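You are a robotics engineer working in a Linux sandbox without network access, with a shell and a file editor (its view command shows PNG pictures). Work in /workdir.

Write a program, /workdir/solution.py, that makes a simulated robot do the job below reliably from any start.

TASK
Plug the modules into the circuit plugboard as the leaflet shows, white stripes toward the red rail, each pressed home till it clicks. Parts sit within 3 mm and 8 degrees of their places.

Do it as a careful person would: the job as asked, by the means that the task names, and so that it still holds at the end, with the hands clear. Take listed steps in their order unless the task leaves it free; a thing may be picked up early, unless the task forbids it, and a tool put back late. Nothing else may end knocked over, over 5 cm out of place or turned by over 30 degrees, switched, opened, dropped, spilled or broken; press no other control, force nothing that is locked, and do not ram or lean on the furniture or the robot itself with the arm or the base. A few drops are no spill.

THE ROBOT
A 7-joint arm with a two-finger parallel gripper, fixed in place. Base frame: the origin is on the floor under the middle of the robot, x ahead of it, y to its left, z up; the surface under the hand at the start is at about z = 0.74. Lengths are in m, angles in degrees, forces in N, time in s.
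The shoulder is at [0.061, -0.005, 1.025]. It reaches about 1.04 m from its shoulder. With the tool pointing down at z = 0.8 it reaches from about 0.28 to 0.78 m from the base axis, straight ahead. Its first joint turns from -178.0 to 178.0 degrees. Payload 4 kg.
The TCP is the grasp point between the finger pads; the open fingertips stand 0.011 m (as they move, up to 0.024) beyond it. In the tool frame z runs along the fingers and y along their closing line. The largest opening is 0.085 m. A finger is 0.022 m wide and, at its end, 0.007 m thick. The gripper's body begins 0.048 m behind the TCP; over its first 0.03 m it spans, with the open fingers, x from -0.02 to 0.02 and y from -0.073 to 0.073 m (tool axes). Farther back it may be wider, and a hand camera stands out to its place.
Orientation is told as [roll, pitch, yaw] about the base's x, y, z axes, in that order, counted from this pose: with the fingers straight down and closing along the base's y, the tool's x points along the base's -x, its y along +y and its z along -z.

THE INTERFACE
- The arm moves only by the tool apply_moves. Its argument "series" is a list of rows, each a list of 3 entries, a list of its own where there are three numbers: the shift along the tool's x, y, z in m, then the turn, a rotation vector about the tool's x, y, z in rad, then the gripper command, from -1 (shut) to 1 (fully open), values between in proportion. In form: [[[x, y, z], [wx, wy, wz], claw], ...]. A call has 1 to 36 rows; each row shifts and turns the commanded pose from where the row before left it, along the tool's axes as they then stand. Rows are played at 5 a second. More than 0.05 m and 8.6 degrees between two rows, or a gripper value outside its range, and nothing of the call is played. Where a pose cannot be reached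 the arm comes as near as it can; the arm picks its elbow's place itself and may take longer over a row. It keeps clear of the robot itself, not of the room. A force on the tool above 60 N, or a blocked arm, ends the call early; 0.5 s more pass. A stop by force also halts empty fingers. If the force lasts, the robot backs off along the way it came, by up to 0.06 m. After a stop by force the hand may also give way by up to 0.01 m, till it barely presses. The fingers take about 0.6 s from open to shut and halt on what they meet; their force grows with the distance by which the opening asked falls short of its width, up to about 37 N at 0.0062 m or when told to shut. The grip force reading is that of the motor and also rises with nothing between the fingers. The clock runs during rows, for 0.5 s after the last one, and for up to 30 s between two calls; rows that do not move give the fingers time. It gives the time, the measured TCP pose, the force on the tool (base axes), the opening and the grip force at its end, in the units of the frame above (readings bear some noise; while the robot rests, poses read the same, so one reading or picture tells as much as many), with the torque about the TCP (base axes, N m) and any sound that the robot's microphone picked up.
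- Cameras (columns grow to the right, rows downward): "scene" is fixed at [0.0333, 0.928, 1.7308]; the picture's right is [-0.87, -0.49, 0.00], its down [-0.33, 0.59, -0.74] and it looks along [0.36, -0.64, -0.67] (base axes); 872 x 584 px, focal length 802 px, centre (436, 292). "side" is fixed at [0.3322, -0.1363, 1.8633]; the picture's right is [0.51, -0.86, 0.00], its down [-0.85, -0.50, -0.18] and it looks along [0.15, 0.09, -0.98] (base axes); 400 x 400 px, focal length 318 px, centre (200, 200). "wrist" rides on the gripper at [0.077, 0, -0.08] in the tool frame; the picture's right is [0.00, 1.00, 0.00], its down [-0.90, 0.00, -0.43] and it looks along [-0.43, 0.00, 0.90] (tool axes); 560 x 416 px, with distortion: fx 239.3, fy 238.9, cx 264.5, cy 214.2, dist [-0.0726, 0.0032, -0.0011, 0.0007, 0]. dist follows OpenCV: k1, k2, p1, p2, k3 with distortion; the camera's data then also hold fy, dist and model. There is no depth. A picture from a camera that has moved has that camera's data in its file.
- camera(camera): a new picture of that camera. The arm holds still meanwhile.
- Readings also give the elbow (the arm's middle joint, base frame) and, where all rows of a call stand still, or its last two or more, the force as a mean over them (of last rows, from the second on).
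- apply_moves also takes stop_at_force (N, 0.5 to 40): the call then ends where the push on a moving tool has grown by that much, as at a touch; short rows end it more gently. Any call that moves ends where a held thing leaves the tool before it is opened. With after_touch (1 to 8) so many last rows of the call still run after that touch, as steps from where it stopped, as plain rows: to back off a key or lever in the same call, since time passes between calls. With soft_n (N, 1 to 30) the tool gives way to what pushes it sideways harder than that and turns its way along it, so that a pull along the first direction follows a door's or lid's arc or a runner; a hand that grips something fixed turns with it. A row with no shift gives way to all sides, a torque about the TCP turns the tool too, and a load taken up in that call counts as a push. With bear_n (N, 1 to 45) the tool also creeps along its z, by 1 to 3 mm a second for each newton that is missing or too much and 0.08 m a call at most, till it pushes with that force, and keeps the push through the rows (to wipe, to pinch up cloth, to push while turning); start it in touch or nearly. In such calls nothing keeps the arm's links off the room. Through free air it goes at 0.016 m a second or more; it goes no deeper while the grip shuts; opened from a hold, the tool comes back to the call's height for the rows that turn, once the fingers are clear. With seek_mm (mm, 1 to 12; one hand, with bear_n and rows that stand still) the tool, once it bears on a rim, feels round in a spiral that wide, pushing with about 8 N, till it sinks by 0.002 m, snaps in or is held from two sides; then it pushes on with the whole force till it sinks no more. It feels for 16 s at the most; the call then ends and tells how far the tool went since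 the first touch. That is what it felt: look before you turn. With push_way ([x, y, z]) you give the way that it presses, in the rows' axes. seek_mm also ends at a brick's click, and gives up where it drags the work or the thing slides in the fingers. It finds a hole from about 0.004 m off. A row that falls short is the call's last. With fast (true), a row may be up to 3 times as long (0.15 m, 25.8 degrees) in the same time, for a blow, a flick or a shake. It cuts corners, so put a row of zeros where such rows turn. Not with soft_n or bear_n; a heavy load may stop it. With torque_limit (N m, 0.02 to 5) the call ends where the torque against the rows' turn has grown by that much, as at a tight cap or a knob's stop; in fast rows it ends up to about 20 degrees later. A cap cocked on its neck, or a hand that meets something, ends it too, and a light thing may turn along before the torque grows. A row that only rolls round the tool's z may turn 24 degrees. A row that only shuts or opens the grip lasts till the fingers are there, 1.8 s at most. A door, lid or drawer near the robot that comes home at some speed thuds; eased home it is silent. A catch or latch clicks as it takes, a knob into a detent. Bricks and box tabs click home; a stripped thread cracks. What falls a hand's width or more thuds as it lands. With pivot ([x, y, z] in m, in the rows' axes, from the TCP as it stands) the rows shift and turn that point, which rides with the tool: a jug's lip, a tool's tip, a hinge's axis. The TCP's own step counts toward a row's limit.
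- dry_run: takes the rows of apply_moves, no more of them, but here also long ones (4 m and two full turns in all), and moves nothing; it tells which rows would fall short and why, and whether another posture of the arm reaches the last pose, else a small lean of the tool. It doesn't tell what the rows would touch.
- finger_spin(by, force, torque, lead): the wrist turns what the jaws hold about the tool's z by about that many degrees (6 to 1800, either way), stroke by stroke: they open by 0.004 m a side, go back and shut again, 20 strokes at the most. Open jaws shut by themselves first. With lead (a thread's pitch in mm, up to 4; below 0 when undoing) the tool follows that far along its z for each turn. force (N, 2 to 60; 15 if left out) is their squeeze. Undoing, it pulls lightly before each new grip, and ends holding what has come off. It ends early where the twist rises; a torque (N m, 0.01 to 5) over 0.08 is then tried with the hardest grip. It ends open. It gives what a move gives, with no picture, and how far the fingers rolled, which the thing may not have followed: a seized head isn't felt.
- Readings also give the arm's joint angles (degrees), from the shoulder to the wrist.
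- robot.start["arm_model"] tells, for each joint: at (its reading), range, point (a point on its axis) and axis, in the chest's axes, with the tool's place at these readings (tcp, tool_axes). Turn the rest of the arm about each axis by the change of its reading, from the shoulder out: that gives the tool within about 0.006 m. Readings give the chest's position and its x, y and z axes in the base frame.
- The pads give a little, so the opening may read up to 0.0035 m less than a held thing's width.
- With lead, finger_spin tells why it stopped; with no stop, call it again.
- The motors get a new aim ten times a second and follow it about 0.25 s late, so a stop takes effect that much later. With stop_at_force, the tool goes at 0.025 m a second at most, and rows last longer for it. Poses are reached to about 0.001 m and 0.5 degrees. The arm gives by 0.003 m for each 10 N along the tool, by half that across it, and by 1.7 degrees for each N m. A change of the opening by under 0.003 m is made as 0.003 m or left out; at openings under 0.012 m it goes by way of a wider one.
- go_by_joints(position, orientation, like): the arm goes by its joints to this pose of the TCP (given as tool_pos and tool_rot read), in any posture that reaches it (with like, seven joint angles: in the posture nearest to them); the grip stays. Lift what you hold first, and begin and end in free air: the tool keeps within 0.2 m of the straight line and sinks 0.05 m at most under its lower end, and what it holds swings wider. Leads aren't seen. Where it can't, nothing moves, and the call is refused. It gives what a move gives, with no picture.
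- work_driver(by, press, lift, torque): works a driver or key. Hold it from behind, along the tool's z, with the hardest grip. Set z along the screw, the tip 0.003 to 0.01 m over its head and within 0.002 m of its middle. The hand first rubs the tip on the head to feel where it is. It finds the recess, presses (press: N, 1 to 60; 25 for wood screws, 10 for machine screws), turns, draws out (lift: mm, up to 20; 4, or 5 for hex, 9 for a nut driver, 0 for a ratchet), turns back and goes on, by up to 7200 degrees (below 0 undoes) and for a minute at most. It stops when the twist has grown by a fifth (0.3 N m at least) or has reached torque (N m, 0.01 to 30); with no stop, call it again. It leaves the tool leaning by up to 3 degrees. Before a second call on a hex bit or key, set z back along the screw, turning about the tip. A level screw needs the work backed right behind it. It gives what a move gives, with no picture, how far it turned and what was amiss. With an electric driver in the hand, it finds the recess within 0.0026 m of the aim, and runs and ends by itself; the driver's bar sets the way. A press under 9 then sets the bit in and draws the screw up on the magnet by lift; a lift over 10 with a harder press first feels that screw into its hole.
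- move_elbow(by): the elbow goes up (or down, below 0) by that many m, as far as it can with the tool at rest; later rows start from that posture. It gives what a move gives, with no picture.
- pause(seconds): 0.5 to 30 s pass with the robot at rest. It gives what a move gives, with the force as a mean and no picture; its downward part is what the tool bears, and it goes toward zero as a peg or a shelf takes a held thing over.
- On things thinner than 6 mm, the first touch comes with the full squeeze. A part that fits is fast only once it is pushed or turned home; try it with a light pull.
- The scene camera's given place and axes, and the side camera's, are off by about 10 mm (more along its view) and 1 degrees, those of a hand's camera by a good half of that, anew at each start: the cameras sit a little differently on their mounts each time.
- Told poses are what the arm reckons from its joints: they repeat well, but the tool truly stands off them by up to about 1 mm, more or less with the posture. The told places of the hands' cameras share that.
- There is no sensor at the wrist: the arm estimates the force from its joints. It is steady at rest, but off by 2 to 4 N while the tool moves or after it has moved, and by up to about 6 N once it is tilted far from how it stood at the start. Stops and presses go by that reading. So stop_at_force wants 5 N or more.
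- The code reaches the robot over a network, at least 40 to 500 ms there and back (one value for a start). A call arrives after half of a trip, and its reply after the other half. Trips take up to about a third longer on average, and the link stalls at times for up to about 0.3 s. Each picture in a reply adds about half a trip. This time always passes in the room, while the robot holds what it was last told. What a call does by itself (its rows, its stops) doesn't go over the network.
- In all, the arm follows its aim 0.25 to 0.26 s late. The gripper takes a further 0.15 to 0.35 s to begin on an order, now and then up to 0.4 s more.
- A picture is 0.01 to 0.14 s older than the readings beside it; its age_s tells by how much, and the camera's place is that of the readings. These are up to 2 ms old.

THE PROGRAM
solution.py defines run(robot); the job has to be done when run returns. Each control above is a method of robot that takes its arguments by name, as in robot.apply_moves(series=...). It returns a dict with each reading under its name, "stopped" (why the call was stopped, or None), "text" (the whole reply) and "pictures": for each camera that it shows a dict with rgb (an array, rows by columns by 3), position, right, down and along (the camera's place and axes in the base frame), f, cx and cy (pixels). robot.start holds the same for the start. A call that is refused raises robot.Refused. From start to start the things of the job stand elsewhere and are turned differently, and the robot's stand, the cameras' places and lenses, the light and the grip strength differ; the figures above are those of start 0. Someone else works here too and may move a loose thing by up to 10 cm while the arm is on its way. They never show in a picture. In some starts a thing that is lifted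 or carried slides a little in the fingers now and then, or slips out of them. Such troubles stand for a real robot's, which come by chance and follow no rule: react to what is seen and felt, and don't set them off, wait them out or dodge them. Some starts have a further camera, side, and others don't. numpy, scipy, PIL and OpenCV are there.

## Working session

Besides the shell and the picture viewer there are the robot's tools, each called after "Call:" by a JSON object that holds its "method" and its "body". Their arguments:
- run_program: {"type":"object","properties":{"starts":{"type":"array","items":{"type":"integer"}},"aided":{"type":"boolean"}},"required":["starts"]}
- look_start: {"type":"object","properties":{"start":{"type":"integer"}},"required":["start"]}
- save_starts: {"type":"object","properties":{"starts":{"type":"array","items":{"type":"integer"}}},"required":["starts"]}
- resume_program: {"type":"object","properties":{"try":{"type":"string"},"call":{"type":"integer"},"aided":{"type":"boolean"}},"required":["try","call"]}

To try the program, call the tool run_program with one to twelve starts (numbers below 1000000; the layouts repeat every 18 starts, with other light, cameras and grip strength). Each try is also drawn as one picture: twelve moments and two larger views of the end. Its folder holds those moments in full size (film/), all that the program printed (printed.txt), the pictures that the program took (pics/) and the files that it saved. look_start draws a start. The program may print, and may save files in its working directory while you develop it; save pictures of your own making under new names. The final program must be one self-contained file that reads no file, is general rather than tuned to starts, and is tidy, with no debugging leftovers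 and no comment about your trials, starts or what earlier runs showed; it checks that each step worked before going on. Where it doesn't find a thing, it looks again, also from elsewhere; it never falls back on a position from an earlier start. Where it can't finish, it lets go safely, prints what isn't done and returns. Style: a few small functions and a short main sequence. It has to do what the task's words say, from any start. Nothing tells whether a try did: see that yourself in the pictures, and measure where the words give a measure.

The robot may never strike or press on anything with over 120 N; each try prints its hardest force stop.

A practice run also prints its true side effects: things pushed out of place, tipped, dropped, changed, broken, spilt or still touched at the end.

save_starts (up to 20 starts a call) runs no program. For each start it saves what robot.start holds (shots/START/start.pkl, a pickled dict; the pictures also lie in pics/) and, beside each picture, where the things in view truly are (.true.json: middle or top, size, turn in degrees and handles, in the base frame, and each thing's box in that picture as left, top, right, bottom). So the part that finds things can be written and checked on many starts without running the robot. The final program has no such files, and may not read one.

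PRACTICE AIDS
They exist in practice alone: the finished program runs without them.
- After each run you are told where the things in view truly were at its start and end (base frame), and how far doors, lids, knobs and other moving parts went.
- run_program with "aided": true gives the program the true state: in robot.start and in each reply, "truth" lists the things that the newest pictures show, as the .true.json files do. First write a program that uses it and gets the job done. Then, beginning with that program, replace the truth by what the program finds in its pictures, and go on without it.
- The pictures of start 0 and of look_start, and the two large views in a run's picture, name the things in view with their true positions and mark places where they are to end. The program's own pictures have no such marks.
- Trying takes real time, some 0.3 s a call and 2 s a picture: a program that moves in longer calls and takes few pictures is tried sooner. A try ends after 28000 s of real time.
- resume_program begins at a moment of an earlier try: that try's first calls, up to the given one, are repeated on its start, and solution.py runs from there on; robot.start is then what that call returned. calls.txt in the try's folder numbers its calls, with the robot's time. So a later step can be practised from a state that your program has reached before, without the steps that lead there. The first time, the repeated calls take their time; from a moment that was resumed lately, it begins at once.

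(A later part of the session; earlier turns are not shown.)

Call:
{"method": "run_program", "body": {"starts": [1001,2002,3003,4004,5005,6006,7007,8008,9009,10010,11011,12012]}}

```text
start 1001: the program ran to its end; ended at 1006 s after 726 calls; force stops 0; side effects: none; picture: runs/027_start1001/film.png
truly, at the start (base frame, m): circuit plugboard middle [0.609, 0.105, 0.755], turned -179.0 degrees; fuse module middle [0.595, 0.325, 0.766], turned -90.0 degrees; link module middle [0.595, -0.25, 0.765], turned -90.0 degrees; link module middle [0.665, -0.185, 0.765], turned -90.0 degrees; blue resistor module middle [0.491, 0.499, 0.764], turned 106.0 degrees; red lamp module middle [0.755, 0.36, 0.768], turned 67.0 degrees; diode module middle [0.525, 0.455, 0.766], turned -90.0 degrees; beige resistor module middle [0.494, -0.126, 0.762], turned -91.0 degrees; yellow lamp module middle [0.525, 0.325, 0.769], turned -90.0 degrees; link module middle [0.612, -0.367, 0.76], turned -90.0 degrees; beige resistor module middle [0.645, 0.527, 0.76], turned 90.0 degrees; green lamp module middle [0.581, -0.095, 0.751], turned -63.0 degrees; diode module middle [0.525, -0.315, 0.766], turned -90.0 degrees; blue resistor module middle [0.525, -0.25, 0.766], turned -90.0 degrees; orange lamp module middle [0.595, 0.39, 0.769], turned -90.0 degrees; left module tray middle [0.615, 0.39, 0.75], turned -90.0 degrees
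truly, at the end (base frame, m): circuit plugboard middle [0.609, 0.103, 0.755], turned -178.0 degrees; fuse module middle [0.726, 0.049, 0.775], turned -178.0 degrees; link module middle [0.669, 0.047, 0.774], turned -178.0 degrees; link module middle [0.725, 0.107, 0.774], turned -178.0 degrees; blue resistor module middle [0.493, 0.1, 0.775], turned 2.0 degrees; red lamp module middle [0.665, 0.163, 0.778], turned -178.0 degrees; diode module middle [0.611, 0.046, 0.775], turned -178.0 degrees; beige resistor module middle [0.609, 0.103, 0.775], turned -178.0 degrees; yellow lamp module middle [0.607, 0.162, 0.778], turned -178.0 degrees; link module middle [0.553, 0.043, 0.774], turned -178.0 degrees; beige resistor module middle [0.551, 0.101, 0.775], turned 2.0 degrees; green lamp module middle [0.549, 0.16, 0.778], turned -178.0 degrees; diode module middle [0.495, 0.042, 0.775], turned -178.0 degrees; blue resistor module middle [0.667, 0.105, 0.775], turned -178.0 degrees; orange lamp module middle [0.491, 0.158, 0.778], turned -178.0 degrees; right module tray middle [0.614, -0.248, 0.75], turned -90.0 degrees
Step 14: the move ended early: stopped in row 12: the held thing left the tool.
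All modules are plugged in and sit home.

start 2002: the program ran to its end; ended at 1041 s after 669 calls; force stops 0; side effects: none; picture: runs/027_start2002/film.png
truly, at the start (base frame, m): circuit plugboard middle [0.684, 0.025, 0.755], turned -88.0 degrees; fuse module middle [0.645, 0.275, 0.766], turned -90.0 degrees; link module middle [0.645, -0.3, 0.765], turned -90.0 degrees; link module middle [0.641, -0.158, 0.758], turned -90.0 degrees; blue resistor module middle [0.575, 0.34, 0.766], turned -90.0 degrees; red lamp module middle [0.715, 0.275, 0.769], turned -90.0 degrees; diode module middle [0.597, 0.457, 0.756], turned 100.0 degrees; beige resistor module middle [0.504, -0.164, 0.752], turned 97.0 degrees; yellow lamp module middle [0.575, 0.275, 0.769], turned -90.0 degrees; link module middle [0.645, -0.235, 0.765], turned -90.0 degrees; beige resistor module middle [0.681, 0.456, 0.764], turned -79.0 degrees; green lamp module middle [0.689, -0.416, 0.76], turned -90.0 degrees; diode module middle [0.575, -0.365, 0.766], turned -90.0 degrees; blue resistor module middle [0.575, -0.3, 0.766], turned -90.0 degrees; orange lamp module middle [0.804, 0.301, 0.768], turned 114.0 degrees; left module tray middle [0.665, 0.34, 0.75], turned -90.0 degrees
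truly, at the end (base frame, m): circuit plugboard middle [0.682, 0.025, 0.755], turned -88.0 degrees; fuse module middle [0.737, 0.143, 0.775], turned -88.0 degrees; link module middle [0.739, 0.085, 0.774], turned -88.0 degrees; link module middle [0.743, -0.031, 0.775], turned -88.0 degrees; blue resistor module middle [0.68, 0.083, 0.775], turned 92.0 degrees; red lamp module middle [0.623, 0.081, 0.778], turned -88.0 degrees; diode module middle [0.744, -0.089, 0.775], turned -88.0 degrees; beige resistor module middle [0.685, -0.033, 0.775], turned -88.0 degrees; yellow lamp module middle [0.625, 0.023, 0.778], turned -88.0 degrees; link module middle [0.679, 0.141, 0.774], turned -88.0 degrees; beige resistor module middle [0.683, 0.025, 0.775], turned -88.0 degrees; green lamp module middle [0.626, -0.035, 0.778], turned -88.0 degrees; diode module middle [0.741, 0.027, 0.775], turned -88.0 degrees; blue resistor module middle [0.686, -0.091, 0.775], turned 92.0 degrees; orange lamp module middle [0.628, -0.093, 0.778], turned -88.0 degrees; left module tray middle [0.665, 0.34, 0.75], turned -90.0 degrees
Step 5: the link isn't where it was.
All modules are plugged in and sit home.

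start 3003: the program ran to its end; ended at 1162 s after 710 calls; force stops 0; side effects: none; picture: runs/027_start3003/film.png
truly, at the start (base frame, m): circuit plugboard middle [0.66, 0.063, 0.755], turned -89.0 degrees; fuse module middle [0.595, 0.325, 0.766], turned -90.0 degrees; link module middle [0.595, -0.25, 0.765], turned -90.0 degrees; link module middle [0.665, -0.185, 0.765], turned -90.0 degrees; blue resistor module middle [0.525, 0.39, 0.766], turned -90.0 degrees; red lamp module middle [0.672, 0.5, 0.768], turned -164.0 degrees; diode module middle [0.385, 0.533, 0.758], turned 75.0 degrees; beige resistor module middle [0.45, -0.111, 0.751], turned 15.0 degrees; yellow lamp module middle [0.525, 0.325, 0.769], turned -90.0 degrees; link module middle [0.595, -0.185, 0.765], turned -90.0 degrees; beige resistor module middle [0.543, 0.567, 0.751], turned 147.0 degrees; green lamp module middle [0.571, -0.118, 0.762], turned -90.0 degrees; diode module middle [0.466, -0.345, 0.762], turned 179.0 degrees; blue resistor module middle [0.525, -0.25, 0.766], turned -90.0 degrees; orange lamp module middle [0.557, 0.253, 0.762], turned -104.0 degrees; right module tray middle [0.615, -0.25, 0.75], turned -90.0 degrees
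truly, at the end (base frame, m): circuit plugboard middle [0.662, 0.065, 0.755], turned -85.0 degrees; fuse module middle [0.71, 0.186, 0.775], turned 95.0 degrees; link module middle [0.726, 0.013, 0.774], turned -85.0 degrees; link module middle [0.652, 0.181, 0.774], turned -85.0 degrees; blue resistor module middle [0.658, 0.123, 0.775], turned 95.0 degrees; red lamp module middle [0.6, 0.118, 0.778], turned -85.0 degrees; diode module middle [0.731, -0.045, 0.775], turned -85.0 degrees; beige resistor module middle [0.668, 0.008, 0.775], turned -85.0 degrees; yellow lamp module middle [0.605, 0.06, 0.778], turned -85.0 degrees; link module middle [0.715, 0.129, 0.774], turned -85.0 degrees; beige resistor module middle [0.663, 0.065, 0.775], turned -85.0 degrees; green lamp module middle [0.611, 0.002, 0.778], turned -85.0 degrees; diode module middle [0.72, 0.071, 0.775], turned -85.0 degrees; blue resistor module middle [0.674, -0.05, 0.775], turned -85.0 degrees; orange lamp module middle [0.616, -0.055, 0.778], turned -85.0 degrees; left module tray middle [0.615, 0.39, 0.75], turned -90.0 degrees
truly, parts that move: black player clock key slides from 0 (shut) to 3 (open) mm: -0 at the start, -0 to -0 on the way, -0 at the end
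Step 9: the green lamp doesn't find its holes.
All modules are plugged in and sit home.

start 4004: the program ran to its end; ended at 1229 s after 694 calls; force stops 0; side effects: none; picture: runs/027_start4004/film.png
truly, at the start (base frame, m): circuit plugboard middle [0.647, 0.023, 0.755], turned -87.0 degrees; fuse module middle [0.604, 0.274, 0.766], turned -89.0 degrees; link module middle [0.614, -0.412, 0.757], turned 91.0 degrees; link module middle [0.598, -0.185, 0.76], turned -90.0 degrees; blue resistor module middle [0.533, 0.338, 0.766], turned -89.0 degrees; red lamp module middle [0.674, 0.275, 0.769], turned -89.0 degrees; diode module middle [0.532, 0.403, 0.766], turned -89.0 degrees; beige resistor module middle [0.481, -0.462, 0.759], turned 168.0 degrees; yellow lamp module middle [0.534, 0.273, 0.769], turned -89.0 degrees; link module middle [0.595, -0.235, 0.765], turned -90.0 degrees; beige resistor module middle [0.596, 0.475, 0.76], turned 91.0 degrees; green lamp module middle [0.782, -0.227, 0.756], turned 0.0 degrees; diode module middle [0.525, -0.365, 0.766], turned -90.0 degrees; blue resistor module middle [0.413, -0.371, 0.751], turned -177.0 degrees; orange lamp module middle [0.603, 0.339, 0.769], turned -89.0 degrees; right module tray middle [0.615, -0.3, 0.75], turned -90.0 degrees
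truly, at the end (base frame, m): circuit plugboard middle [0.646, 0.023, 0.755], turned -88.0 degrees; fuse module middle [0.699, 0.141, 0.775], turned -88.0 degrees; link module middle [0.702, 0.083, 0.774], turned -88.0 degrees; link module middle [0.706, -0.033, 0.774], turned -88.0 degrees; blue resistor module middle [0.644, 0.081, 0.775], turned 92.0 degrees; red lamp module middle [0.586, 0.079, 0.778], turned -88.0 degrees; diode module middle [0.704, 0.025, 0.775], turned -88.0 degrees; beige resistor module middle [0.648, -0.035, 0.775], turned 92.0 degrees; yellow lamp module middle [0.588, 0.021, 0.778], turned -88.0 degrees; link module middle [0.641, 0.139, 0.774], turned -88.0 degrees; beige resistor module middle [0.646, 0.023, 0.775], turned -88.0 degrees; green lamp module middle [0.59, -0.037, 0.778], turned -88.0 degrees; diode module middle [0.709, -0.091, 0.775], turned -88.0 degrees; blue resistor module middle [0.651, -0.093, 0.775], turned -88.0 degrees; orange lamp module middle [0.593, -0.095, 0.778], turned -88.0 degrees; left module tray middle [0.623, 0.339, 0.75], turned -89.0 degrees
truly, parts that move: sandwich press switch turns from -7 (shut) to 7 (open) degrees: -7 at the start, -7 to -7 on the way, -7 at the end
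Step 7: the beige resistor isn't where it was.
Step 10: the beige resistor isn't where it was.
All modules are plugged in and sit home.

start 5005: the program ran to its end; ended at 1009 s after 1350 calls; force stops 0; side effects: none; picture: runs/027_start5005/film.png
truly, at the start (base frame, m): circuit plugboard middle [0.615, -0.04, 0.755], turned -91.0 degrees; fuse module middle [0.785, 0.188, 0.758], turned -1.0 degrees; link module middle [0.776, -0.306, 0.76], turned 180.0 degrees; link module middle [0.665, -0.285, 0.765], turned -90.0 degrees; blue resistor module middle [0.497, 0.399, 0.765], turned -10.0 degrees; red lamp module middle [0.665, 0.225, 0.769], turned -90.0 degrees; diode module middle [0.525, 0.355, 0.766], turned -90.0 degrees; beige resistor module middle [0.376, -0.216, 0.751], turned -176.0 degrees; yellow lamp module middle [0.525, 0.225, 0.769], turned -90.0 degrees; link module middle [0.595, -0.285, 0.765], turned -90.0 degrees; beige resistor module middle [0.669, 0.413, 0.762], turned -90.0 degrees; green lamp module middle [0.577, -0.49, 0.752], turned -88.0 degrees; diode module middle [0.525, -0.415, 0.766], turned -90.0 degrees; blue resistor module middle [0.525, -0.35, 0.766], turned -90.0 degrees; orange lamp module middle [0.595, 0.29, 0.769], turned -90.0 degrees
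truly, at the end (base frame, m): circuit plugboard middle [0.615, -0.04, 0.755], turned -91.0 degrees; fuse module middle [0.675, 0.074, 0.775], turned 89.0 degrees; link module middle [0.672, -0.1, 0.775], turned 89.0 degrees; link module middle [0.617, 0.076, 0.774], turned -91.0 degrees; blue resistor module middle [0.612, -0.156, 0.775], turned 89.0 degrees; red lamp module middle [0.558, 0.019, 0.778], turned -91.0 degrees; diode module middle [0.67, -0.158, 0.775], turned -91.0 degrees; beige resistor module middle [0.615, -0.04, 0.775], turned -91.0 degrees; yellow lamp module middle [0.557, -0.039, 0.778], turned -91.0 degrees; link module middle [0.674, 0.016, 0.774], turned -91.0 degrees; beige resistor module middle [0.614, -0.098, 0.775], turned -91.0 degrees; green lamp module middle [0.556, -0.097, 0.778], turned -91.0 degrees; diode module middle [0.673, -0.042, 0.775], turned -91.0 degrees; blue resistor module middle [0.616, 0.018, 0.775], turned -91.0 degrees; orange lamp module middle [0.554, -0.155, 0.778], turned -91.0 degrees; left module tray middle [0.615, 0.29, 0.75], turned -90.0 degrees
Step 2: there is no clear way to the fuse.
Step 7: the beige resistor isn't where it was.
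Step 10: there is no clear way to the beige resistor.
All modules are plugged in and sit home.

start 6006: the program ran to its end; ended at 1206 s after 694 calls; force stops 0; side effects: none; picture: runs/027_start6006/film.png
truly, at the start (base frame, m): circuit plugboard middle [0.596, 0.186, 0.755], turned -176.0 degrees; fuse module middle [0.595, 0.425, 0.766], turned -90.0 degrees; link module middle [0.743, -0.04, 0.757], turned 84.0 degrees; link module middle [0.56, -0.032, 0.756], turned 93.0 degrees; blue resistor module middle [0.433, 0.597, 0.751], turned 158.0 degrees; red lamp module middle [0.665, 0.425, 0.769], turned -90.0 degrees; diode module middle [0.525, 0.555, 0.766], turned -90.0 degrees; beige resistor module middle [0.51, -0.268, 0.756], turned 120.0 degrees; yellow lamp module middle [0.504, 0.597, 0.767], turned -92.0 degrees; link module middle [0.595, -0.085, 0.765], turned -90.0 degrees; beige resistor module middle [0.61, 0.692, 0.758], turned 14.0 degrees; green lamp module middle [0.626, -0.33, 0.751], turned 90.0 degrees; diode module middle [0.525, -0.215, 0.766], turned -90.0 degrees; blue resistor module middle [0.525, -0.15, 0.766], turned -90.0 degrees; orange lamp module middle [0.582, 0.378, 0.767], turned 80.0 degrees; sandwich press switch middle [0.52, -0.559, 0.928], turned to -7.0 degrees (shut -7.0, open 7.0)
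truly, at the end (base frame, m): circuit plugboard middle [0.594, 0.186, 0.755], turned -176.0 degrees; fuse module middle [0.714, 0.137, 0.775], turned 4.0 degrees; link module middle [0.657, 0.132, 0.774], turned 4.0 degrees; link module middle [0.541, 0.124, 0.774], turned 4.0 degrees; blue resistor module middle [0.479, 0.178, 0.775], turned 4.0 degrees; red lamp module middle [0.648, 0.248, 0.778], turned -176.0 degrees; diode module middle [0.483, 0.12, 0.775], turned -176.0 degrees; beige resistor module middle [0.594, 0.186, 0.775], turned -176.0 degrees; yellow lamp module middle [0.59, 0.244, 0.778], turned -176.0 degrees; link module middle [0.71, 0.195, 0.774], turned 4.0 degrees; beige resistor module middle [0.537, 0.181, 0.775], turned 4.0 degrees; green lamp module middle [0.532, 0.24, 0.778], turned -176.0 degrees; diode module middle [0.599, 0.128, 0.775], turned -176.0 degrees; blue resistor module middle [0.652, 0.191, 0.775], turned 4.0 degrees; orange lamp module middle [0.474, 0.236, 0.778], turned -176.0 degrees; right module tray middle [0.615, -0.15, 0.75], turned -90.0 degrees
truly, parts that move: sandwich press switch turns from -7 (shut) to 7 (open) degrees: -7 at the start, -7 to -7 on the way, -7 at the end
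Step 10: the beige resistor isn't under the fingers.
All modules are plugged in and sit home.

start 7007: the program ran to its end; ended at 820 s after 613 calls; force stops 2, the hardest at 60 N; side effects: none; picture: runs/027_start7007/film.png
truly, at the start (base frame, m): circuit plugboard middle [0.615, 0.02, 0.755], turned -90.0 degrees; fuse module middle [0.595, 0.275, 0.766], turned -90.0 degrees; link module middle [0.595, -0.3, 0.765], turned -90.0 degrees; link module middle [0.665, -0.235, 0.765], turned -90.0 degrees; blue resistor module middle [0.525, 0.34, 0.766], turned -90.0 degrees; red lamp module middle [0.665, 0.275, 0.769], turned -90.0 degrees; diode module middle [0.525, 0.405, 0.766], turned -90.0 degrees; beige resistor module middle [0.492, -0.191, 0.757], turned -76.0 degrees; yellow lamp module middle [0.525, 0.275, 0.769], turned -90.0 degrees; link module middle [0.581, -0.162, 0.752], turned 98.0 degrees; beige resistor module middle [0.781, 0.3, 0.758], turned 177.0 degrees; green lamp module middle [0.664, -0.453, 0.751], turned 16.0 degrees; diode module middle [0.525, -0.365, 0.766], turned -90.0 degrees; blue resistor module middle [0.525, -0.3, 0.766], turned -90.0 degrees; orange lamp module middle [0.546, 0.196, 0.757], turned -28.0 degrees; right module tray middle [0.615, -0.3, 0.75], turned -90.0 degrees
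truly, at the end (base frame, m): circuit plugboard middle [0.614, 0.02, 0.755], turned -90.0 degrees; fuse module middle [0.672, 0.136, 0.775], turned -90.0 degrees; link module middle [0.672, 0.078, 0.774], turned -90.0 degrees; link module middle [0.614, 0.136, 0.774], turned -90.0 degrees; blue resistor module middle [0.614, 0.078, 0.775], turned 90.0 degrees; red lamp module middle [0.556, 0.078, 0.778], turned -90.0 degrees; diode module middle [0.672, 0.02, 0.775], turned -90.0 degrees; beige resistor module middle [0.614, 0.02, 0.775], turned -90.0 degrees; yellow lamp module middle [0.556, 0.02, 0.778], turned -90.0 degrees; link module middle [0.672, -0.038, 0.774], turned -90.0 degrees; beige resistor module middle [0.614, -0.038, 0.775], turned -90.0 degrees; green lamp module middle [0.556, -0.038, 0.778], turned -90.0 degrees; diode module middle [0.672, -0.096, 0.775], turned -90.0 degrees; blue resistor module middle [0.614, -0.096, 0.775], turned 90.0 degrees; orange lamp module middle [0.556, -0.096, 0.778], turned -90.0 degrees; left module tray middle [0.615, 0.339, 0.75], turned -90.0 degrees
All modules are plugged in and sit home.

start 8008: the program ran to its end; ended at 1382 s after 775 calls; force stops 0; side effects: none; picture: runs/027_start8008/film.png
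truly, at the start (base frame, m): circuit plugboard middle [0.615, -0.011, 0.755], turned -90.0 degrees; fuse module middle [0.781, 0.183, 0.758], turned 174.0 degrees; link module middle [0.634, -0.468, 0.761], turned -90.0 degrees; link module middle [0.665, -0.285, 0.765], turned -90.0 degrees; blue resistor module middle [0.525, 0.29, 0.766], turned -90.0 degrees; red lamp module middle [0.665, 0.225, 0.769], turned -90.0 degrees; diode module middle [0.379, 0.405, 0.758], turned 76.0 degrees; beige resistor module middle [0.525, -0.285, 0.766], turned 90.0 degrees; yellow lamp module middle [0.525, 0.225, 0.769], turned -90.0 degrees; link module middle [0.595, -0.285, 0.765], turned -90.0 degrees; beige resistor module middle [0.685, 0.45, 0.751], turned 159.0 degrees; green lamp module middle [0.566, -0.236, 0.767], turned 82.0 degrees; diode module middle [0.525, -0.415, 0.766], turned -90.0 degrees; blue resistor module middle [0.525, -0.35, 0.766], turned -90.0 degrees; orange lamp module middle [0.606, 0.405, 0.759], turned 90.0 degrees; left module tray middle [0.615, 0.29, 0.75], turned -90.0 degrees
truly, at the end (base frame, m): circuit plugboard middle [0.614, -0.011, 0.755], turned -90.0 degrees; fuse module middle [0.673, 0.104, 0.775], turned 90.0 degrees; link module middle [0.672, -0.07, 0.774], turned 90.0 degrees; link module middle [0.673, 0.046, 0.775], turned -90.0 degrees; blue resistor module middle [0.615, 0.047, 0.775], turned 90.0 degrees; red lamp module middle [0.557, 0.047, 0.778], turned -90.0 degrees; diode module middle [0.672, -0.127, 0.775], turned -90.0 degrees; beige resistor module middle [0.615, -0.011, 0.775], turned -90.0 degrees; yellow lamp module middle [0.557, -0.011, 0.778], turned -90.0 degrees; link module middle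 [0.615, 0.105, 0.774], turned 90.0 degrees; beige resistor module middle [0.614, -0.069, 0.775], turned -90.0 degrees; green lamp module middle [0.556, -0.069, 0.778], turned -90.0 degrees; diode module middle [0.673, -0.012, 0.775], turned -90.0 degrees; blue resistor module middle [0.614, -0.127, 0.775], turned 90.0 degrees; orange lamp module middle [0.556, -0.127, 0.778], turned -90.0 degrees; left module tray middle [0.615, 0.29, 0.75], turned -90.0 degrees
Step 1: the link isn't where it was.
Step 5: the move ended early: stopped in row 12: the held thing left the tool.
Step 14: the move ended early: stopped in row 20: the held thing left the tool.
All modules are plugged in and sit home.

start 9009: the program ran to its end; ended at 1116 s after 624 calls; force stops 0; side effects: none; picture: runs/027_start9009/film.png
truly, at the start (base frame, m): circuit plugboard middle [0.611, -0.035, 0.755], turned -93.0 degrees; fuse module middle [0.762, 0.215, 0.764], turned 169.0 degrees; link module middle [0.582, -0.495, 0.752], turned 110.0 degrees; link module middle [0.665, -0.285, 0.765], turned -90.0 degrees; blue resistor module middle [0.402, 0.398, 0.751], turned -12.0 degrees; red lamp module middle [0.67, 0.221, 0.769], turned -91.0 degrees; diode module middle [0.518, 0.412, 0.762], turned -85.0 degrees; beige resistor module middle [0.419, -0.221, 0.751], turned 87.0 degrees; yellow lamp module middle [0.53, 0.223, 0.769], turned -91.0 degrees; link module middle [0.777, -0.303, 0.759], turned 0.0 degrees; beige resistor module middle [0.72, 0.485, 0.758], turned -19.0 degrees; green lamp module middle [0.595, -0.415, 0.769], turned 90.0 degrees; diode module middle [0.525, -0.415, 0.766], turned -90.0 degrees; blue resistor module middle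 [0.525, -0.35, 0.766], turned -90.0 degrees; orange lamp module middle [0.571, 0.172, 0.759], turned -91.0 degrees; left module tray middle [0.621, 0.286, 0.75], turned -91.0 degrees
truly, at the end (base frame, m): circuit plugboard middle [0.61, -0.035, 0.755], turned -93.0 degrees; fuse module middle [0.675, 0.077, 0.775], turned -93.0 degrees; link module middle [0.672, 0.02, 0.774], turned 87.0 degrees; link module middle [0.618, 0.081, 0.774], turned -93.0 degrees; blue resistor module middle [0.604, -0.151, 0.775], turned -93.0 degrees; red lamp module middle [0.556, 0.027, 0.778], turned -93.0 degrees; diode module middle [0.662, -0.154, 0.775], turned -93.0 degrees; beige resistor module middle [0.611, -0.035, 0.775], turned -93.0 degrees; yellow lamp module middle [0.553, -0.031, 0.778], turned -93.0 degrees; link module middle [0.665, -0.096, 0.774], turned -93.0 degrees; beige resistor module middle [0.607, -0.093, 0.775], turned 87.0 degrees; green lamp module middle [0.549, -0.089, 0.778], turned -93.0 degrees; diode module middle [0.668, -0.038, 0.775], turned -93.0 degrees; blue resistor module middle [0.614, 0.023, 0.775], turned 87.0 degrees; orange lamp module middle [0.546, -0.147, 0.778], turned -93.0 degrees; left module tray middle [0.621, 0.287, 0.75], turned -91.0 degrees
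All modules are plugged in and sit home.

start 10010: the program ran to its end; ended at 1004 s after 664 calls; force stops 0; side effects: none; picture: runs/027_start10010/film.png
truly, at the start (base frame, m): circuit plugboard middle [0.683, 0.024, 0.755], turned -95.0 degrees; fuse module middle [0.647, 0.287, 0.766], turned -91.0 degrees; link module middle [0.645, -0.3, 0.765], turned -90.0 degrees; link module middle [0.827, -0.264, 0.752], turned -4.0 degrees; blue resistor module middle [0.579, 0.354, 0.766], turned -91.0 degrees; red lamp module middle [0.635, 0.237, 0.76], turned -92.0 degrees; diode module middle [0.568, 0.47, 0.756], turned 100.0 degrees; beige resistor module middle [0.442, -0.42, 0.751], turned 169.0 degrees; yellow lamp module middle [0.577, 0.289, 0.769], turned -91.0 degrees; link module middle [0.655, -0.15, 0.759], turned 150.0 degrees; beige resistor module middle [0.65, 0.417, 0.766], turned 89.0 degrees; green lamp module middle [0.606, -0.415, 0.767], turned 58.0 degrees; diode module middle [0.575, -0.365, 0.766], turned -90.0 degrees; blue resistor module middle [0.489, -0.359, 0.751], turned 101.0 degrees; orange lamp module middle [0.678, 0.468, 0.76], turned 89.0 degrees; right module tray middle [0.665, -0.3, 0.75], turned -90.0 degrees
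truly, at the end (base frame, m): circuit plugboard middle [0.681, 0.023, 0.755], turned -95.0 degrees; fuse module middle [0.75, 0.133, 0.775], turned -95.0 degrees; link module middle [0.692, 0.138, 0.774], turned -95.0 degrees; link module middle [0.744, 0.075, 0.775], turned -95.0 degrees; blue resistor module middle [0.687, 0.081, 0.775], turned 85.0 degrees; red lamp module middle [0.629, 0.086, 0.778], turned -95.0 degrees; diode module middle [0.728, -0.098, 0.775], turned -95.0 degrees; beige resistor module middle [0.676, -0.035, 0.775], turned -95.0 degrees; yellow lamp module middle [0.624, 0.028, 0.778], turned -95.0 degrees; link module middle [0.734, -0.04, 0.774], turned 85.0 degrees; beige resistor module middle [0.681, 0.023, 0.775], turned 85.0 degrees; green lamp module middle [0.618, -0.03, 0.778], turned -95.0 degrees; diode module middle [0.739, 0.018, 0.775], turned -95.0 degrees; blue resistor module middle [0.671, -0.093, 0.775], turned -95.0 degrees; orange lamp module middle [0.613, -0.087, 0.778], turned -95.0 degrees; left module tray middle [0.669, 0.352, 0.75], turned -91.0 degrees
Step 11: the link isn't under the fingers.
All modules are plugged in and sit home.

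start 11011: the program ran to its end; ended at 1378 s after 744 calls; force stops 0; side effects: none; picture: runs/027_start11011/film.png
truly, at the start (base frame, m): circuit plugboard middle [0.676, 0.053, 0.755], turned -91.0 degrees; fuse module middle [0.609, 0.274, 0.756], turned -154.0 degrees; link module middle [0.836, -0.181, 0.759], turned -6.0 degrees; link module middle [0.653, -0.135, 0.759], turned 90.0 degrees; blue resistor module middle [0.575, 0.39, 0.766], turned -90.0 degrees; red lamp module middle [0.715, 0.325, 0.769], turned -90.0 degrees; diode module middle [0.575, 0.455, 0.766], turned -90.0 degrees; beige resistor module middle [0.505, -0.055, 0.758], turned -162.0 degrees; yellow lamp module middle [0.575, 0.325, 0.769], turned -90.0 degrees; link module middle [0.645, -0.185, 0.765], turned -90.0 degrees; beige resistor module middle [0.711, 0.567, 0.751], turned 23.0 degrees; green lamp module middle [0.672, -0.396, 0.752], turned -100.0 degrees; diode module middle [0.575, -0.315, 0.766], turned -90.0 degrees; blue resistor module middle [0.575, -0.25, 0.766], turned -90.0 degrees; orange lamp module middle [0.645, 0.39, 0.769], turned -90.0 degrees; right module tray middle [0.665, -0.25, 0.75], turned -90.0 degrees
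truly, at the end (base frame, m): circuit plugboard middle [0.676, 0.053, 0.755], turned -91.0 degrees; fuse module middle [0.735, 0.168, 0.775], turned -91.0 degrees; link module middle [0.733, -0.006, 0.774], turned -91.0 degrees; link module middle [0.735, 0.11, 0.774], turned 89.0 degrees; blue resistor module middle [0.675, -0.063, 0.775], turned -91.0 degrees; red lamp module middle [0.618, 0.112, 0.778], turned -91.0 degrees; diode module middle [0.733, -0.064, 0.775], turned -91.0 degrees; beige resistor module middle [0.675, -0.005, 0.775], turned -91.0 degrees; yellow lamp module middle [0.618, 0.054, 0.778], turned -91.0 degrees; link module middle [0.677, 0.169, 0.774], turned -91.0 degrees; beige resistor module middle [0.675, 0.053, 0.775], turned -91.0 degrees; green lamp module middle [0.617, -0.004, 0.778], turned -91.0 degrees; diode module middle [0.734, 0.052, 0.775], turned -91.0 degrees; blue resistor module middle [0.677, 0.111, 0.775], turned -91.0 degrees; orange lamp module middle [0.617, -0.062, 0.778], turned -91.0 degrees
Step 11: the link doesn't find its holes.
All modules are plugged in and sit home.

start 12012: the program ran to its end; ended at 878 s after 617 calls; force stops 0; side effects: none; picture: runs/027_start12012/film.png
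truly, at the start (base frame, m): circuit plugboard middle [0.626, 0.011, 0.755], turned -91.0 degrees; fuse module middle [0.595, 0.275, 0.766], turned -90.0 degrees; link module middle [0.595, -0.3, 0.765], turned -90.0 degrees; link module middle [0.778, -0.225, 0.759], turned -180.0 degrees; blue resistor module middle [0.519, 0.458, 0.756], turned -157.0 degrees; red lamp module middle [0.582, 0.194, 0.752], turned -91.0 degrees; diode module middle [0.403, 0.447, 0.751], turned -156.0 degrees; beige resistor module middle [0.475, -0.133, 0.758], turned 111.0 degrees; yellow lamp module middle [0.525, 0.275, 0.769], turned -90.0 degrees; link module middle [0.595, -0.235, 0.765], turned -90.0 degrees; beige resistor module middle [0.599, 0.463, 0.762], turned -89.0 degrees; green lamp module middle [0.629, -0.411, 0.768], turned 170.0 degrees; diode module middle [0.525, -0.365, 0.766], turned -90.0 degrees; blue resistor module middle [0.525, -0.3, 0.766], turned -90.0 degrees; orange lamp module middle [0.595, 0.34, 0.769], turned -90.0 degrees
truly, at the end (base frame, m): circuit plugboard middle [0.625, 0.011, 0.755], turned -91.0 degrees; fuse module middle [0.686, 0.126, 0.775], turned -91.0 degrees; link module middle [0.629, 0.127, 0.774], turned 89.0 degrees; link module middle [0.682, -0.048, 0.774], turned 89.0 degrees; blue resistor module middle [0.622, -0.105, 0.775], turned -91.0 degrees; red lamp module middle [0.569, 0.071, 0.778], turned -91.0 degrees; diode module middle [0.68, -0.106, 0.775], turned -91.0 degrees; beige resistor module middle [0.624, -0.047, 0.775], turned -91.0 degrees; yellow lamp module middle [0.567, 0.013, 0.778], turned -91.0 degrees; link module middle [0.685, 0.068, 0.774], turned -91.0 degrees; beige resistor module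 middle [0.626, 0.011, 0.775], turned -91.0 degrees; green lamp module middle [0.566, -0.045, 0.778], turned -91.0 degrees; diode module middle [0.683, 0.01, 0.775], turned -91.0 degrees; blue resistor module middle [0.627, 0.069, 0.775], turned 89.0 degrees; orange lamp module middle [0.565, -0.103, 0.778], turned -91.0 degrees; left module tray middle [0.615, 0.34, 0.75], turned -90.0 degrees
All modules are plugged in and sit home.
```

```bash
cd /workdir; python3 summ.py runs/027_start3003 | grep -E "^9\.|SETB|survey"; python3 summ.py runs/027_start11011 | grep -E "^11\.|SETB|survey"; python3 summ.py runs/027_start5005 | head -24;  python3 summ.py runs/027_start4004 | grep -E "^7\.|^10\.|SETB|survey"
```

```text
  survey calls 0-45 pics 1-15 cpu 56.1 board [0.6598 0.0627 0.7698] -89.0 boxes 21 holes 7 modules 14/14
9.green c304 t510: m93 T38 >table122 m103 T38L50 >slotL40 h NOSNAP h h NOSNAP h h NOSNAP h h NOSNAP h h NOSNAP h
    SETBACK in put call 374 pic 88: the green lamp doesn't find its holes []
  survey calls 380-410 pics 89-98 cpu 24.5 board [0.6626 0.0651 0.7698] -84.7 boxes 21 holes 11 modules 6/6
9.green c410 t718: m101 T38L30 >trayL60 h h m105 T22 >slot h snap m106
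9.green c653 t1105: m107
  survey calls 0-45 pics 1-15 cpu 121.6 board [0.6748 0.0523 0.7698] -90.7 boxes 21 holes 6 modules 14/14
11.link c384 t710: m66(n3) T40f6.8L20 >table122L47 m51 T38L35 >slotL40 h(-4,4,8°) NOSNAP h h NOSNAP h h NOSNAP h h NOSNAP h h NOSNAP h
    SETBACK in put call 462 pic 106: the link doesn't find its holes []
  survey calls 468-498 pics 107-116 cpu 15.8 board [0.6751 0.0528 0.7698] -90.8 boxes 21 holes 11 modules 4/4
11.link c498 t960: m94 T38 >table90 m70 T38L36 >slotL50 h(-1,8,4°) m78 T38L40(ev35) >slotL50 h NOSNAP h(-1,-1,8°) m81(z2.6) PRESS+snap m57
11.link c672 t1290: m96
## runs/027_start5005
  survey calls 0-165 pics 1-13 cpu 57.2 board [ 0.6144 -0.0399  0.7703] -91.2 boxes 21 holes 5 modules 13/14
1.link c165 t45: m100 T22 >slot h snap m95
2.fuse c191 t108: m89 T42f6.1
    SETBACK in take call 215 pic 21: there is no clear way to the fuse []
  survey calls 216-366 pics 22-29 cpu 39.6 board [ 0.6146 -0.0399  0.7703] -91.1 boxes 21 holes 5 modules 13/13
2.fuse c366 t144: m79(n3) T40f5.5L33 >table122L51 m87 T38L29(ev27) >slotL60 h NOSNAP h m68(z5.3) PRESS+snap m64
3.red c444 t263: m93 T22 >slot h snap m99
4.blue c510 t297: m102 T22 >slot h snap m103
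5.link c536 t329: m79 T22 >slot h snap m90
6.yellow c562 t359: m81 T22 >slot h snap m102
7.beige c597 t393:
    SETBACK in measure call 606 pic 69: the beige resistor isn't where it was [26, 6]
  survey calls 607-757 pics 70-77 cpu 88.2 board [ 0.6141 -0.0397  0.7703] -91.1 boxes 21 holes 9 modules 8/8
7.beige c757 t427: m74 T38(ev27) >table90 m74 T38L40(ev37) >slotL50 h(1,2,6°) snap m77
8.diode c801 t521: m106 T22 >slot h snap m104
9.green c827 t554: m87 T38 >table90 m94 T38L30 >slotL60 h snap m105
10.beige c871 t621: m85 T38
    SETBACK in take call 986 pic 103: there is no clear way to the beige resistor []
  survey calls 988-1054 pics 104-113 cpu 52.5 board [ 0.6143 -0.0398  0.7703] -91.1 boxes 21 holes 12 modules 5/5
10.beige c1054 t665: m81 T38L30 >table122 m83 T38L29 >slotL60 h snap m79
11.link c1141 t767: m76 T38L40 >table122L18 m90 T38L31 >slotL60 h snap m60
12.orange c1185 t834: m80 T22 >slot h(-3,2,0°) snap m100
13.blue c1211 t870: m103 T22 >slot h(-1,1,6°) snap m105
  survey calls 0-45 pics 1-15 cpu 40.3 board [0.6472 0.0224 0.7701] -87.3 boxes 21 holes 6 modules 14/14
7.beige c214 t375:
    SETBACK in measure call 223 pic 57: the beige resistor isn't where it was [7, 8]
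  survey calls 224-254 pics 58-67 cpu 91.4 board [0.6471 0.0224 0.7701] -87.4 boxes 21 holes 11 modules 8/8
7.beige c254 t421: m88 T38L25 >table122 m85 T38L40 >slotL50 h snap m94
10.beige c369 t662:
    SETBACK in measure call 378 pic 94: the beige resistor isn't where it was [7, 6]
  survey calls 379-409 pics 95-104 cpu 74.6 board [0.6469 0.0225 0.7701] -87.2 boxes 21 holes 12 modules 5/5
10.beige c409 t711: m78 T22 >table90 m61 T22L40 >trayL50 h h m86(n3) T22(ev33) >slot h snap m88(n3)
10.beige c626 t1134: m89(n3)
7.beige c649 t1175: m92
```

```bash
cd /workdir && awk '/step 9 green/{c++} c==1' runs/027_start3003/log.txt | head -62 | cut -c1-215
```

```text
plug_in call 304 ======== step 9 green lamp t=510
measure calls 304-310 pics 73-74 cpu 0.8 green lamp [ 0.5698 -0.1174  0.7625] yaw -92 tilt 120 ev [99, 93] off slot [ -35.  -127.7  -17.3]
take call 310 w0.038 flaw 0.5 L3 at [ 0.5708 -0.1173  0.7808]
    314 t525 8 {'stop_at_force': 8} [ 0.5705 -0.1171  0.7806] F [-0.1, 0.7, -1.3] gap 0.0521 0.0   
    315 t527 2 {} [ 0.5713 -0.1172  0.7807] F [-0.3, 0.7, -0.7] gap 0.0381 36.0   
    316 t529 5 {} [ 0.5709 -0.1166  0.8163] F [0.3, 0.6, 0.6] gap 0.0381 36.1   
take calls 310-316 pics 75-75 cpu 0.0 ev [89]
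put call 316 goal [0.41   0.0693 0.7546] tilt 122 L2 tool [0.4103 0.0699 0.7729]
    318 t532 14 {} [0.4103 0.0697 0.8081] F [-0.5, -1.1, -0.2] gap 0.0381 35.4   
    319 t534 6 {'stop_at_force': 12} [0.4102 0.07   0.7803] F [-1.0, 0.7, 0.3] gap 0.0381 36.1   
    320 t536 5 {'stop_at_force': 6} [0.4106 0.0705 0.7737] F [-0.7, -0.4, 2.3] gap 0.0381 35.3 stopped in row 5: the force on the tool changed by as much as was asked; the commanded pose now lies on the ro  
    321 t538 2 {} [0.4105 0.0706 0.7737] F [-0.8, -0.1, 1.7] gap 0.0521 0.0   
measure calls 322-328 pics 76-77 cpu 0.6 green lamp [0.405  0.06   0.7518] yaw -8 tilt 90 ev [107, 103] off slot [-199.8   49.7  -28. ]
take call 328 w0.038 flaw 1.7 L50 at [0.414  0.0763 0.7674]
    332 t554 7 {'stop_at_force': 8} [0.4143 0.0768 0.7672] F [-1.9, 0.0, -0.8] gap 0.0521 0.1   
    333 t556 2 {} [0.4143 0.077  0.7675] F [-1.9, -0.4, -0.8] gap 0.0381 35.3   
    334 t558 5 {} [0.414  0.0769 0.803 ] F [-1.8, 2.2, -1.2] gap 0.0381 35.8   
take calls 328-334 pics 78-78 cpu 0.0 ev [54]
put call 334 goal [0.6048 0.0103 0.7798] tilt 0 L40 tool [0.6045 0.0259 0.7984]
    336 t564 27 {} [0.6041 0.0252 0.8335] F [-0.5, 0.0, 0.9] gap 0.0381 35.6   
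measure_in_hand calls 336-337 pics 79-79 cpu 0.1 slid [-0.2 -0.   2.4] 0.2 board moved [0. 0. 0.] [0.6043 0.0082 0.8129] yaw -89 tilt 0
    338 t565 3 {'stop_at_force': 12} [0.6045 0.0273 0.8187] F [-0.8, 0.8, -0.4] gap 0.0381 36.0   
    339 t567 10 {'stop_at_force': 6} [0.6038 0.0272 0.8131] F [0.1, 1.0, 0.8] gap 0.0381 36.0 stopped in row 7: the force on the tool changed by as much as was asked; the commanded pose now lies on the ro  
    340 t585 3 {'bear_n': 42, 'seek_mm': 4} [0.6037 0.027  0.8131] F [-0.1, 2.3, 6.7] gap 0.0381 35.6   [-0.0001, -0.0003, 0.0001]
measure_in_hand calls 340-341 pics 80-80 cpu 0.1 slid [-0.1 -0.   0.1] 0.0 board moved [0. 0. 0.] [0.6042 0.01   0.7924] yaw -89 tilt 0
    342 t586 5 {} [0.6013 0.0257 0.8439] F [-1.5, -1.1, -0.6] gap 0.0381 35.6   
    344 t588 2 {} [0.6026 0.0264 0.8316] F [0.2, -0.8, -0.9] gap 0.0381 35.6   
measure_in_hand calls 344-345 pics 81-81 cpu 0.1 slid [-0.1 -0.  -0.1] 0.1 board moved [0. 0. 0.] [0.6029 0.0097 0.8108] yaw -89 tilt 0
    346 t589 3 {'stop_at_force': 12} [0.6032 0.0264 0.8173] F [-1.3, 0.8, 0.8] gap 0.0381 36.2   
    347 t591 10 {'stop_at_force': 6} [0.6033 0.0265 0.8131] F [-0.2, -0.8, -0.3] gap 0.0381 35.4 stopped in row 6: the force on the tool changed by as much as was asked; the commanded pose now lies on the ro  
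    348 t608 3 {'bear_n': 42, 'seek_mm': 4} [0.6042 0.0272 0.813 ] F [1.4, 3.3, 7.4] gap 0.0381 35.5   [0.0008, 0.0003, 0.0001]
measure_in_hand calls 348-349 pics 82-82 cpu 0.1 slid [-0.2  0.   0.4] 0.8 board moved [0. 0. 0.] [0.6046 0.0103 0.7918] yaw -89 tilt 1
    350 t610 5 {} [0.6013 0.0249 0.8443] F [-1.2, -0.2, 0.1] gap 0.0381 35.7   
    352 t612 2 {} [0.6032 0.0257 0.8328] F [-0.9, 0.2, -0.8] gap 0.0381 35.9   
measure_in_hand calls 352-353 pics 83-83 cpu 0.1 slid [-0.2 -0.   0.1] 0.6 board moved [0. 0. 0.] [0.6034 0.0086 0.8116] yaw -89 tilt 1
    354 t613 3 {'stop_at_force': 12} [0.603  0.0267 0.8175] F [-1.9, 0.4, -1.3] gap 0.0381 35.8   
    355 t615 10 {'stop_at_force': 6} [0.6035 0.0268 0.8131] F [-1.6, -0.9, 0.2] gap 0.0381 35.6 stopped in row 6: the force on the tool changed by as much as was asked; the commanded pose now lies on the ro  
    356 t632 3 {'bear_n': 42, 'seek_mm': 4} [0.6024 0.0269 0.8132] F [1.8, 0.8, 6.8] gap 0.0381 35.9   [-0.001, -0.0004, 0.0002]
measure_in_hand calls 356-357 pics 84-84 cpu 0.1 slid [-0.  -0.   0.1] 0.4 board moved [0. 0. 0.] [0.603  0.0101 0.7917] yaw -88 tilt 1
    358 t634 5 {} [0.6008 0.0262 0.8444] F [-0.9, -0.1, -0.9] gap 0.0381 35.4   
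    360 t636 2 {} [0.6034 0.0261 0.8325] F [-0.2, -0.4, 0.3] gap 0.0381 35.9   
measure_in_hand calls 360-361 pics 85-85 cpu 0.1 slid [-0.4 -0.   0.1] 0.3 board moved [0. 0. 0.] [0.6037 0.0093 0.8108] yaw -89 tilt 0
    362 t638 3 {'stop_at_force': 12} [0.6038 0.0266 0.8179] F [-0.6, -0.1, -0.8] gap 0.0381 35.6   
    363 t639 10 {'stop_at_force': 6} [0.6036 0.0266 0.8131] F [-1.9, -1.2, 1.1] gap 0.0381 36.0 stopped in row 6: the force on the tool changed by as much as was asked; the commanded pose now lies on the ro  
    364 t656 3 {'bear_n': 42, 'seek_mm': 4} [0.6029 0.0266 0.813 ] F [2.1, 0.2, 6.3] gap 0.0381 35.7   [-0.0008, -0.0001, 0.0]
measure_in_hand calls 364-365 pics 86-86 cpu 0.1 slid [ 0.2 -0.   0.4] 0.2 board moved [0. 0. 0.] [0.6034 0.0094 0.7911] yaw -89 tilt 0
    366 t658 5 {} [0.6001 0.0261 0.8431] F [-1.0, 0.9, -1.3] gap 0.0381 35.9   
    368 t660 2 {} [0.6032 0.0266 0.8334] F [-1.1, 0.1, 1.1] gap 0.0381 35.4   
measure_in_hand calls 368-369 pics 87-87 cpu 0.1 slid [-0.3 -0.  -0.1] 0.1 board moved [0. 0. 0.] [0.6033 0.0099 0.8113] yaw -89 tilt 0
    370 t661 3 {'stop_at_force': 12} [0.6029 0.0264 0.8177] F [-0.8, -1.4, 2.1] gap 0.0381 35.7   
    371 t663 10 {'stop_at_force': 6} [0.6033 0.0266 0.813 ] F [-1.6, -0.5, 0.6] gap 0.0381 35.5 stopped in row 7: the force on the tool changed by as much as was asked; the commanded pose now lies on the ro  
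    372 t681 3 {'bear_n': 42, 'seek_mm': 4} [0.6019 0.0263 0.813 ] F [3.0, 0.2, 7.6] gap 0.0381 35.6   [-0.0015, -0.0007, 0.0]
measure_in_hand calls 372-373 pics 88-88 cpu 0.1 slid [ 0.  -0.  -0.2] 0.1 board moved [0. 0. 0.] [0.6023 0.0095 0.7912] yaw -89 tilt 0
    374 t683 5 {} [0.5996 0.0263 0.843 ] F [-0.1, 0.8, 0.3] gap 0.0381 35.9   
  SETBACK in put call 374 pic 88: the green lamp doesn't find its holes []
free_hand call 374 FREE HAND
    375 t684 5 {} [0.5999 0.0256 0.8782] F [-0.3, 0.0, 0.0] gap 0.0381 36.0   
    377 t688 15 {} [0.4096 0.0694 0.8383] F [0.4, 0.4, 1.1] gap 0.0381 35.8   
    378 t691 20 {'stop_at_force': 6} [0.409  0.0688 0.7845] F [0.1, 0.2, 1.6] gap 0.0381 35.5 stopped in row 13: the force on the tool changed by as much as was asked; the commanded pose now lies on the r  
    379 t693 2 {} [0.4088 0.0697 0.7842] F [0.5, -0.4, 0.7] gap 0.0515 0.0   
survey calls 380-410 pics 89-98 cpu 24.5 board [0.6626 0.0651 0.7698] -84.7 mount [-0.0028  0.0005 -0.0073] boxes 21 holes 11 modules 6/6
```

```bash
cd /workdir && python3 summ.py runs/027_start3003 | head -11; awk '/step 8 diode/{c++} /step 9 green/{exit} c==1' runs/027_start3003/log.txt | cut -c1-200 | tail -42; grep -c . runs/027_start3003/log.txt; grep "board moved" runs/027_start3003/log.txt | sed 's/.*calls \([0-9]*\).*board moved \(\[[^]]*\]\).*/\1 \2/' | head -14 | tr '\n' ';'
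```

```text
## runs/027_start3003
  survey calls 0-45 pics 1-15 cpu 56.1 board [0.6598 0.0627 0.7698] -89.0 boxes 21 holes 7 modules 14/14
1.link c45 t47: m103 T22 >slot h(-2,6,3°) snap m90
2.fuse c71 t114: m97 T22 >slot h snap m72
3.red c97 t154: m110 T38L20 >slotL20 h(-1,5,2°) snap m95
4.blue c124 t206: m96 T22 >slot h(-3,-0,2°) snap m100
5.link c150 t249: m103 T22 >slot h snap m79
6.yellow c176 t288: m92 T22 >slot h snap m103
7.beige c202 t323: m90 T40f4.9 >table90 m85 T38L30 >slotL60 h(1,4,3°) snap m92
8.diode c246 t400: m103 T38 >table90 m105 T38L50 >slotL40 h NOSNAP h m111 PRESS+snap m76
9.green c304 t510: m93 T38 >table122 m103 T38L50 >slotL40 h NOSNAP h h NOSNAP h h NOSNAP h h NOSNAP h h NOSNAP h
plug_in call 246 ======== step 8 diode t=400
measure calls 246-252 pics 61-62 cpu 0.8 diode [ 0.4632 -0.3497  0.7618] yaw 51 tilt 90 ev [103, 109] off slot [-254.3 -413.2  -18. ]
take call 252 w0.038 flaw 0.5 L0 at [ 0.4632 -0.3498  0.7801]
    256 t417 8 {'stop_at_force': 8} [ 0.4629 -0.3499  0.7797] F [0.3, 0.5, 1.4] gap 0.0521 0.0   
    257 t419 2 {} [ 0.4629 -0.3497  0.7806] F [-0.8, 1.0, 1.4] gap 0.0381 35.7   
    258 t421 5 {} [ 0.4634 -0.3501  0.8153] F [0.1, -1.9, 1.1] gap 0.0381 36.2   
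take calls 252-258 pics 63-63 cpu 0.1 ev [95]
put call 258 goal [0.41   0.0625 0.751 ] tilt 90 L0 tool [0.41   0.0625 0.7693]
    260 t428 32 {} [0.4095 0.062  0.8048] F [-0.2, 0.0, -0.8] gap 0.0381 35.6   
    261 t430 6 {'stop_at_force': 12} [0.4095 0.0616 0.7774] F [1.5, -0.4, 0.7] gap 0.0381 35.7   
    262 t432 6 {'stop_at_force': 6} [0.4107 0.0629 0.7695] F [-0.1, -0.7, 5.1] gap 0.0381 35.8   
    263 t434 2 {} [0.4106 0.0627 0.7696] F [0.1, -0.8, 0.8] gap 0.0521 0.0   
measure calls 264-270 pics 64-65 cpu 0.7 diode [0.4098 0.0622 0.7513] yaw -20 tilt 90 ev [110, 105] off slot [-307.7   -1.2  -28.5]
take call 270 w0.038 flaw 1.7 L50 at [0.419  0.0784 0.7669]
    274 t450 7 {'stop_at_force': 8} [0.4194 0.0788 0.7665] F [-1.7, 0.8, -0.5] gap 0.0524 0.1   
    275 t452 2 {} [0.4195 0.0787 0.7665] F [-1.5, 0.7, -0.4] gap 0.0381 35.7   
    276 t454 5 {} [0.4193 0.0786 0.8021] F [-1.3, 1.0, -1.2] gap 0.0381 35.7   
take calls 270-276 pics 66-66 cpu 0.0 ev [88]
put call 276 goal [0.7176 0.0635 0.7798] tilt 0 L40 tool [0.7173 0.0791 0.7984]
    278 t460 30 {} [0.7172 0.079  0.8326] F [-0.9, -0.8, 0.9] gap 0.0381 35.9   
measure_in_hand calls 278-279 pics 67-67 cpu 0.1 slid [-0.9 -0.   1.8] 0.3 board moved [0.  0.3 0. ] [0.7175 0.0629 0.8121] yaw -89 tilt 0
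    280 t462 3 {'stop_at_force': 12} [0.717  0.0799 0.8187] F [-1.0, -0.1, -0.1] gap 0.0381 36.3   
    281 t465 10 {'stop_at_force': 6} [0.7172 0.08   0.8053] F [-0.8, 1.4, -2.6] gap 0.0381 36.3 stopped in row 10: the force on the tool changed by as much as was asked; the commanded pose now lies on
    282 t480 3 {'bear_n': 42, 'seek_mm': 4} [0.7183 0.0878 0.8034] F [8.0, 7.0, 10.0] gap 0.0381 36.0   [0.0011, 0.0075, -0.0013]
measure_in_hand calls 282-283 pics 68-68 cpu 0.1 slid [ 0.2  0.  -0.5] 0.1 board moved [0. 0. 0.] [0.7195 0.0713 0.7839] yaw -85 tilt 2
    284 t482 2 {} [0.7183 0.0877 0.8037] F [-1.1, -0.2, -0.3] gap 0.0468 0.0   
    286 t485 2 {} [0.7191 0.0874 0.8382] F [0.1, 1.0, 0.0] gap 0.0468 0.0   
measure calls 286-292 pics 69-70 cpu 0.8 diode [0.7174 0.0689 0.7869] yaw -84 tilt 8 ev [111, 113] off slot [-0.2  5.1  7.1]
press_home call 292 PRESS
    295 t495 7 {'stop_at_force': 6} [0.7186 0.0705 0.8223] F [-0.2, 0.3, 4.8] gap 0.0127 1.2   
    296 t500 20 {'bear_n': 45, 'soft_n': 3} [0.7212 0.0705 0.8138] F [-1.0, -0.1, 44.9] gap 0.0133 1.0  snap 
    297 t505 20 {'bear_n': 2, 'soft_n': 3} [0.7163 0.0688 0.8148] F [1.0, 0.0, 3.0] gap 0.0127 0.0   
    300 t508 2 {} [0.7152 0.0689 0.836 ] F [-0.1, 0.3, 1.1] gap 0.0853 0.0   
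measure calls 298-304 pics 71-72 cpu 0.7 diode [0.7198 0.0703 0.7799] yaw -85 tilt 0 ev [105, 76] off slot [2.2 6.5 0.2]
378
59 [0.2 0.3 0. ];85 [0.1 0.  0. ];112 [-0.5  0.9  0. ];138 [0.2 0.4 0. ];164 [0.7 0.6 0. ];190 [-0.3 -0.3  0. ];234 [0. 0. 0.];278 [0.  0.3 0. ];282 [0. 0. 0.];336 [0. 0. 0.];340 [0. 0. 0.];344 [0. 0. 0.];348 [0. 0. 0.];352 [0. 0. 0.];
```

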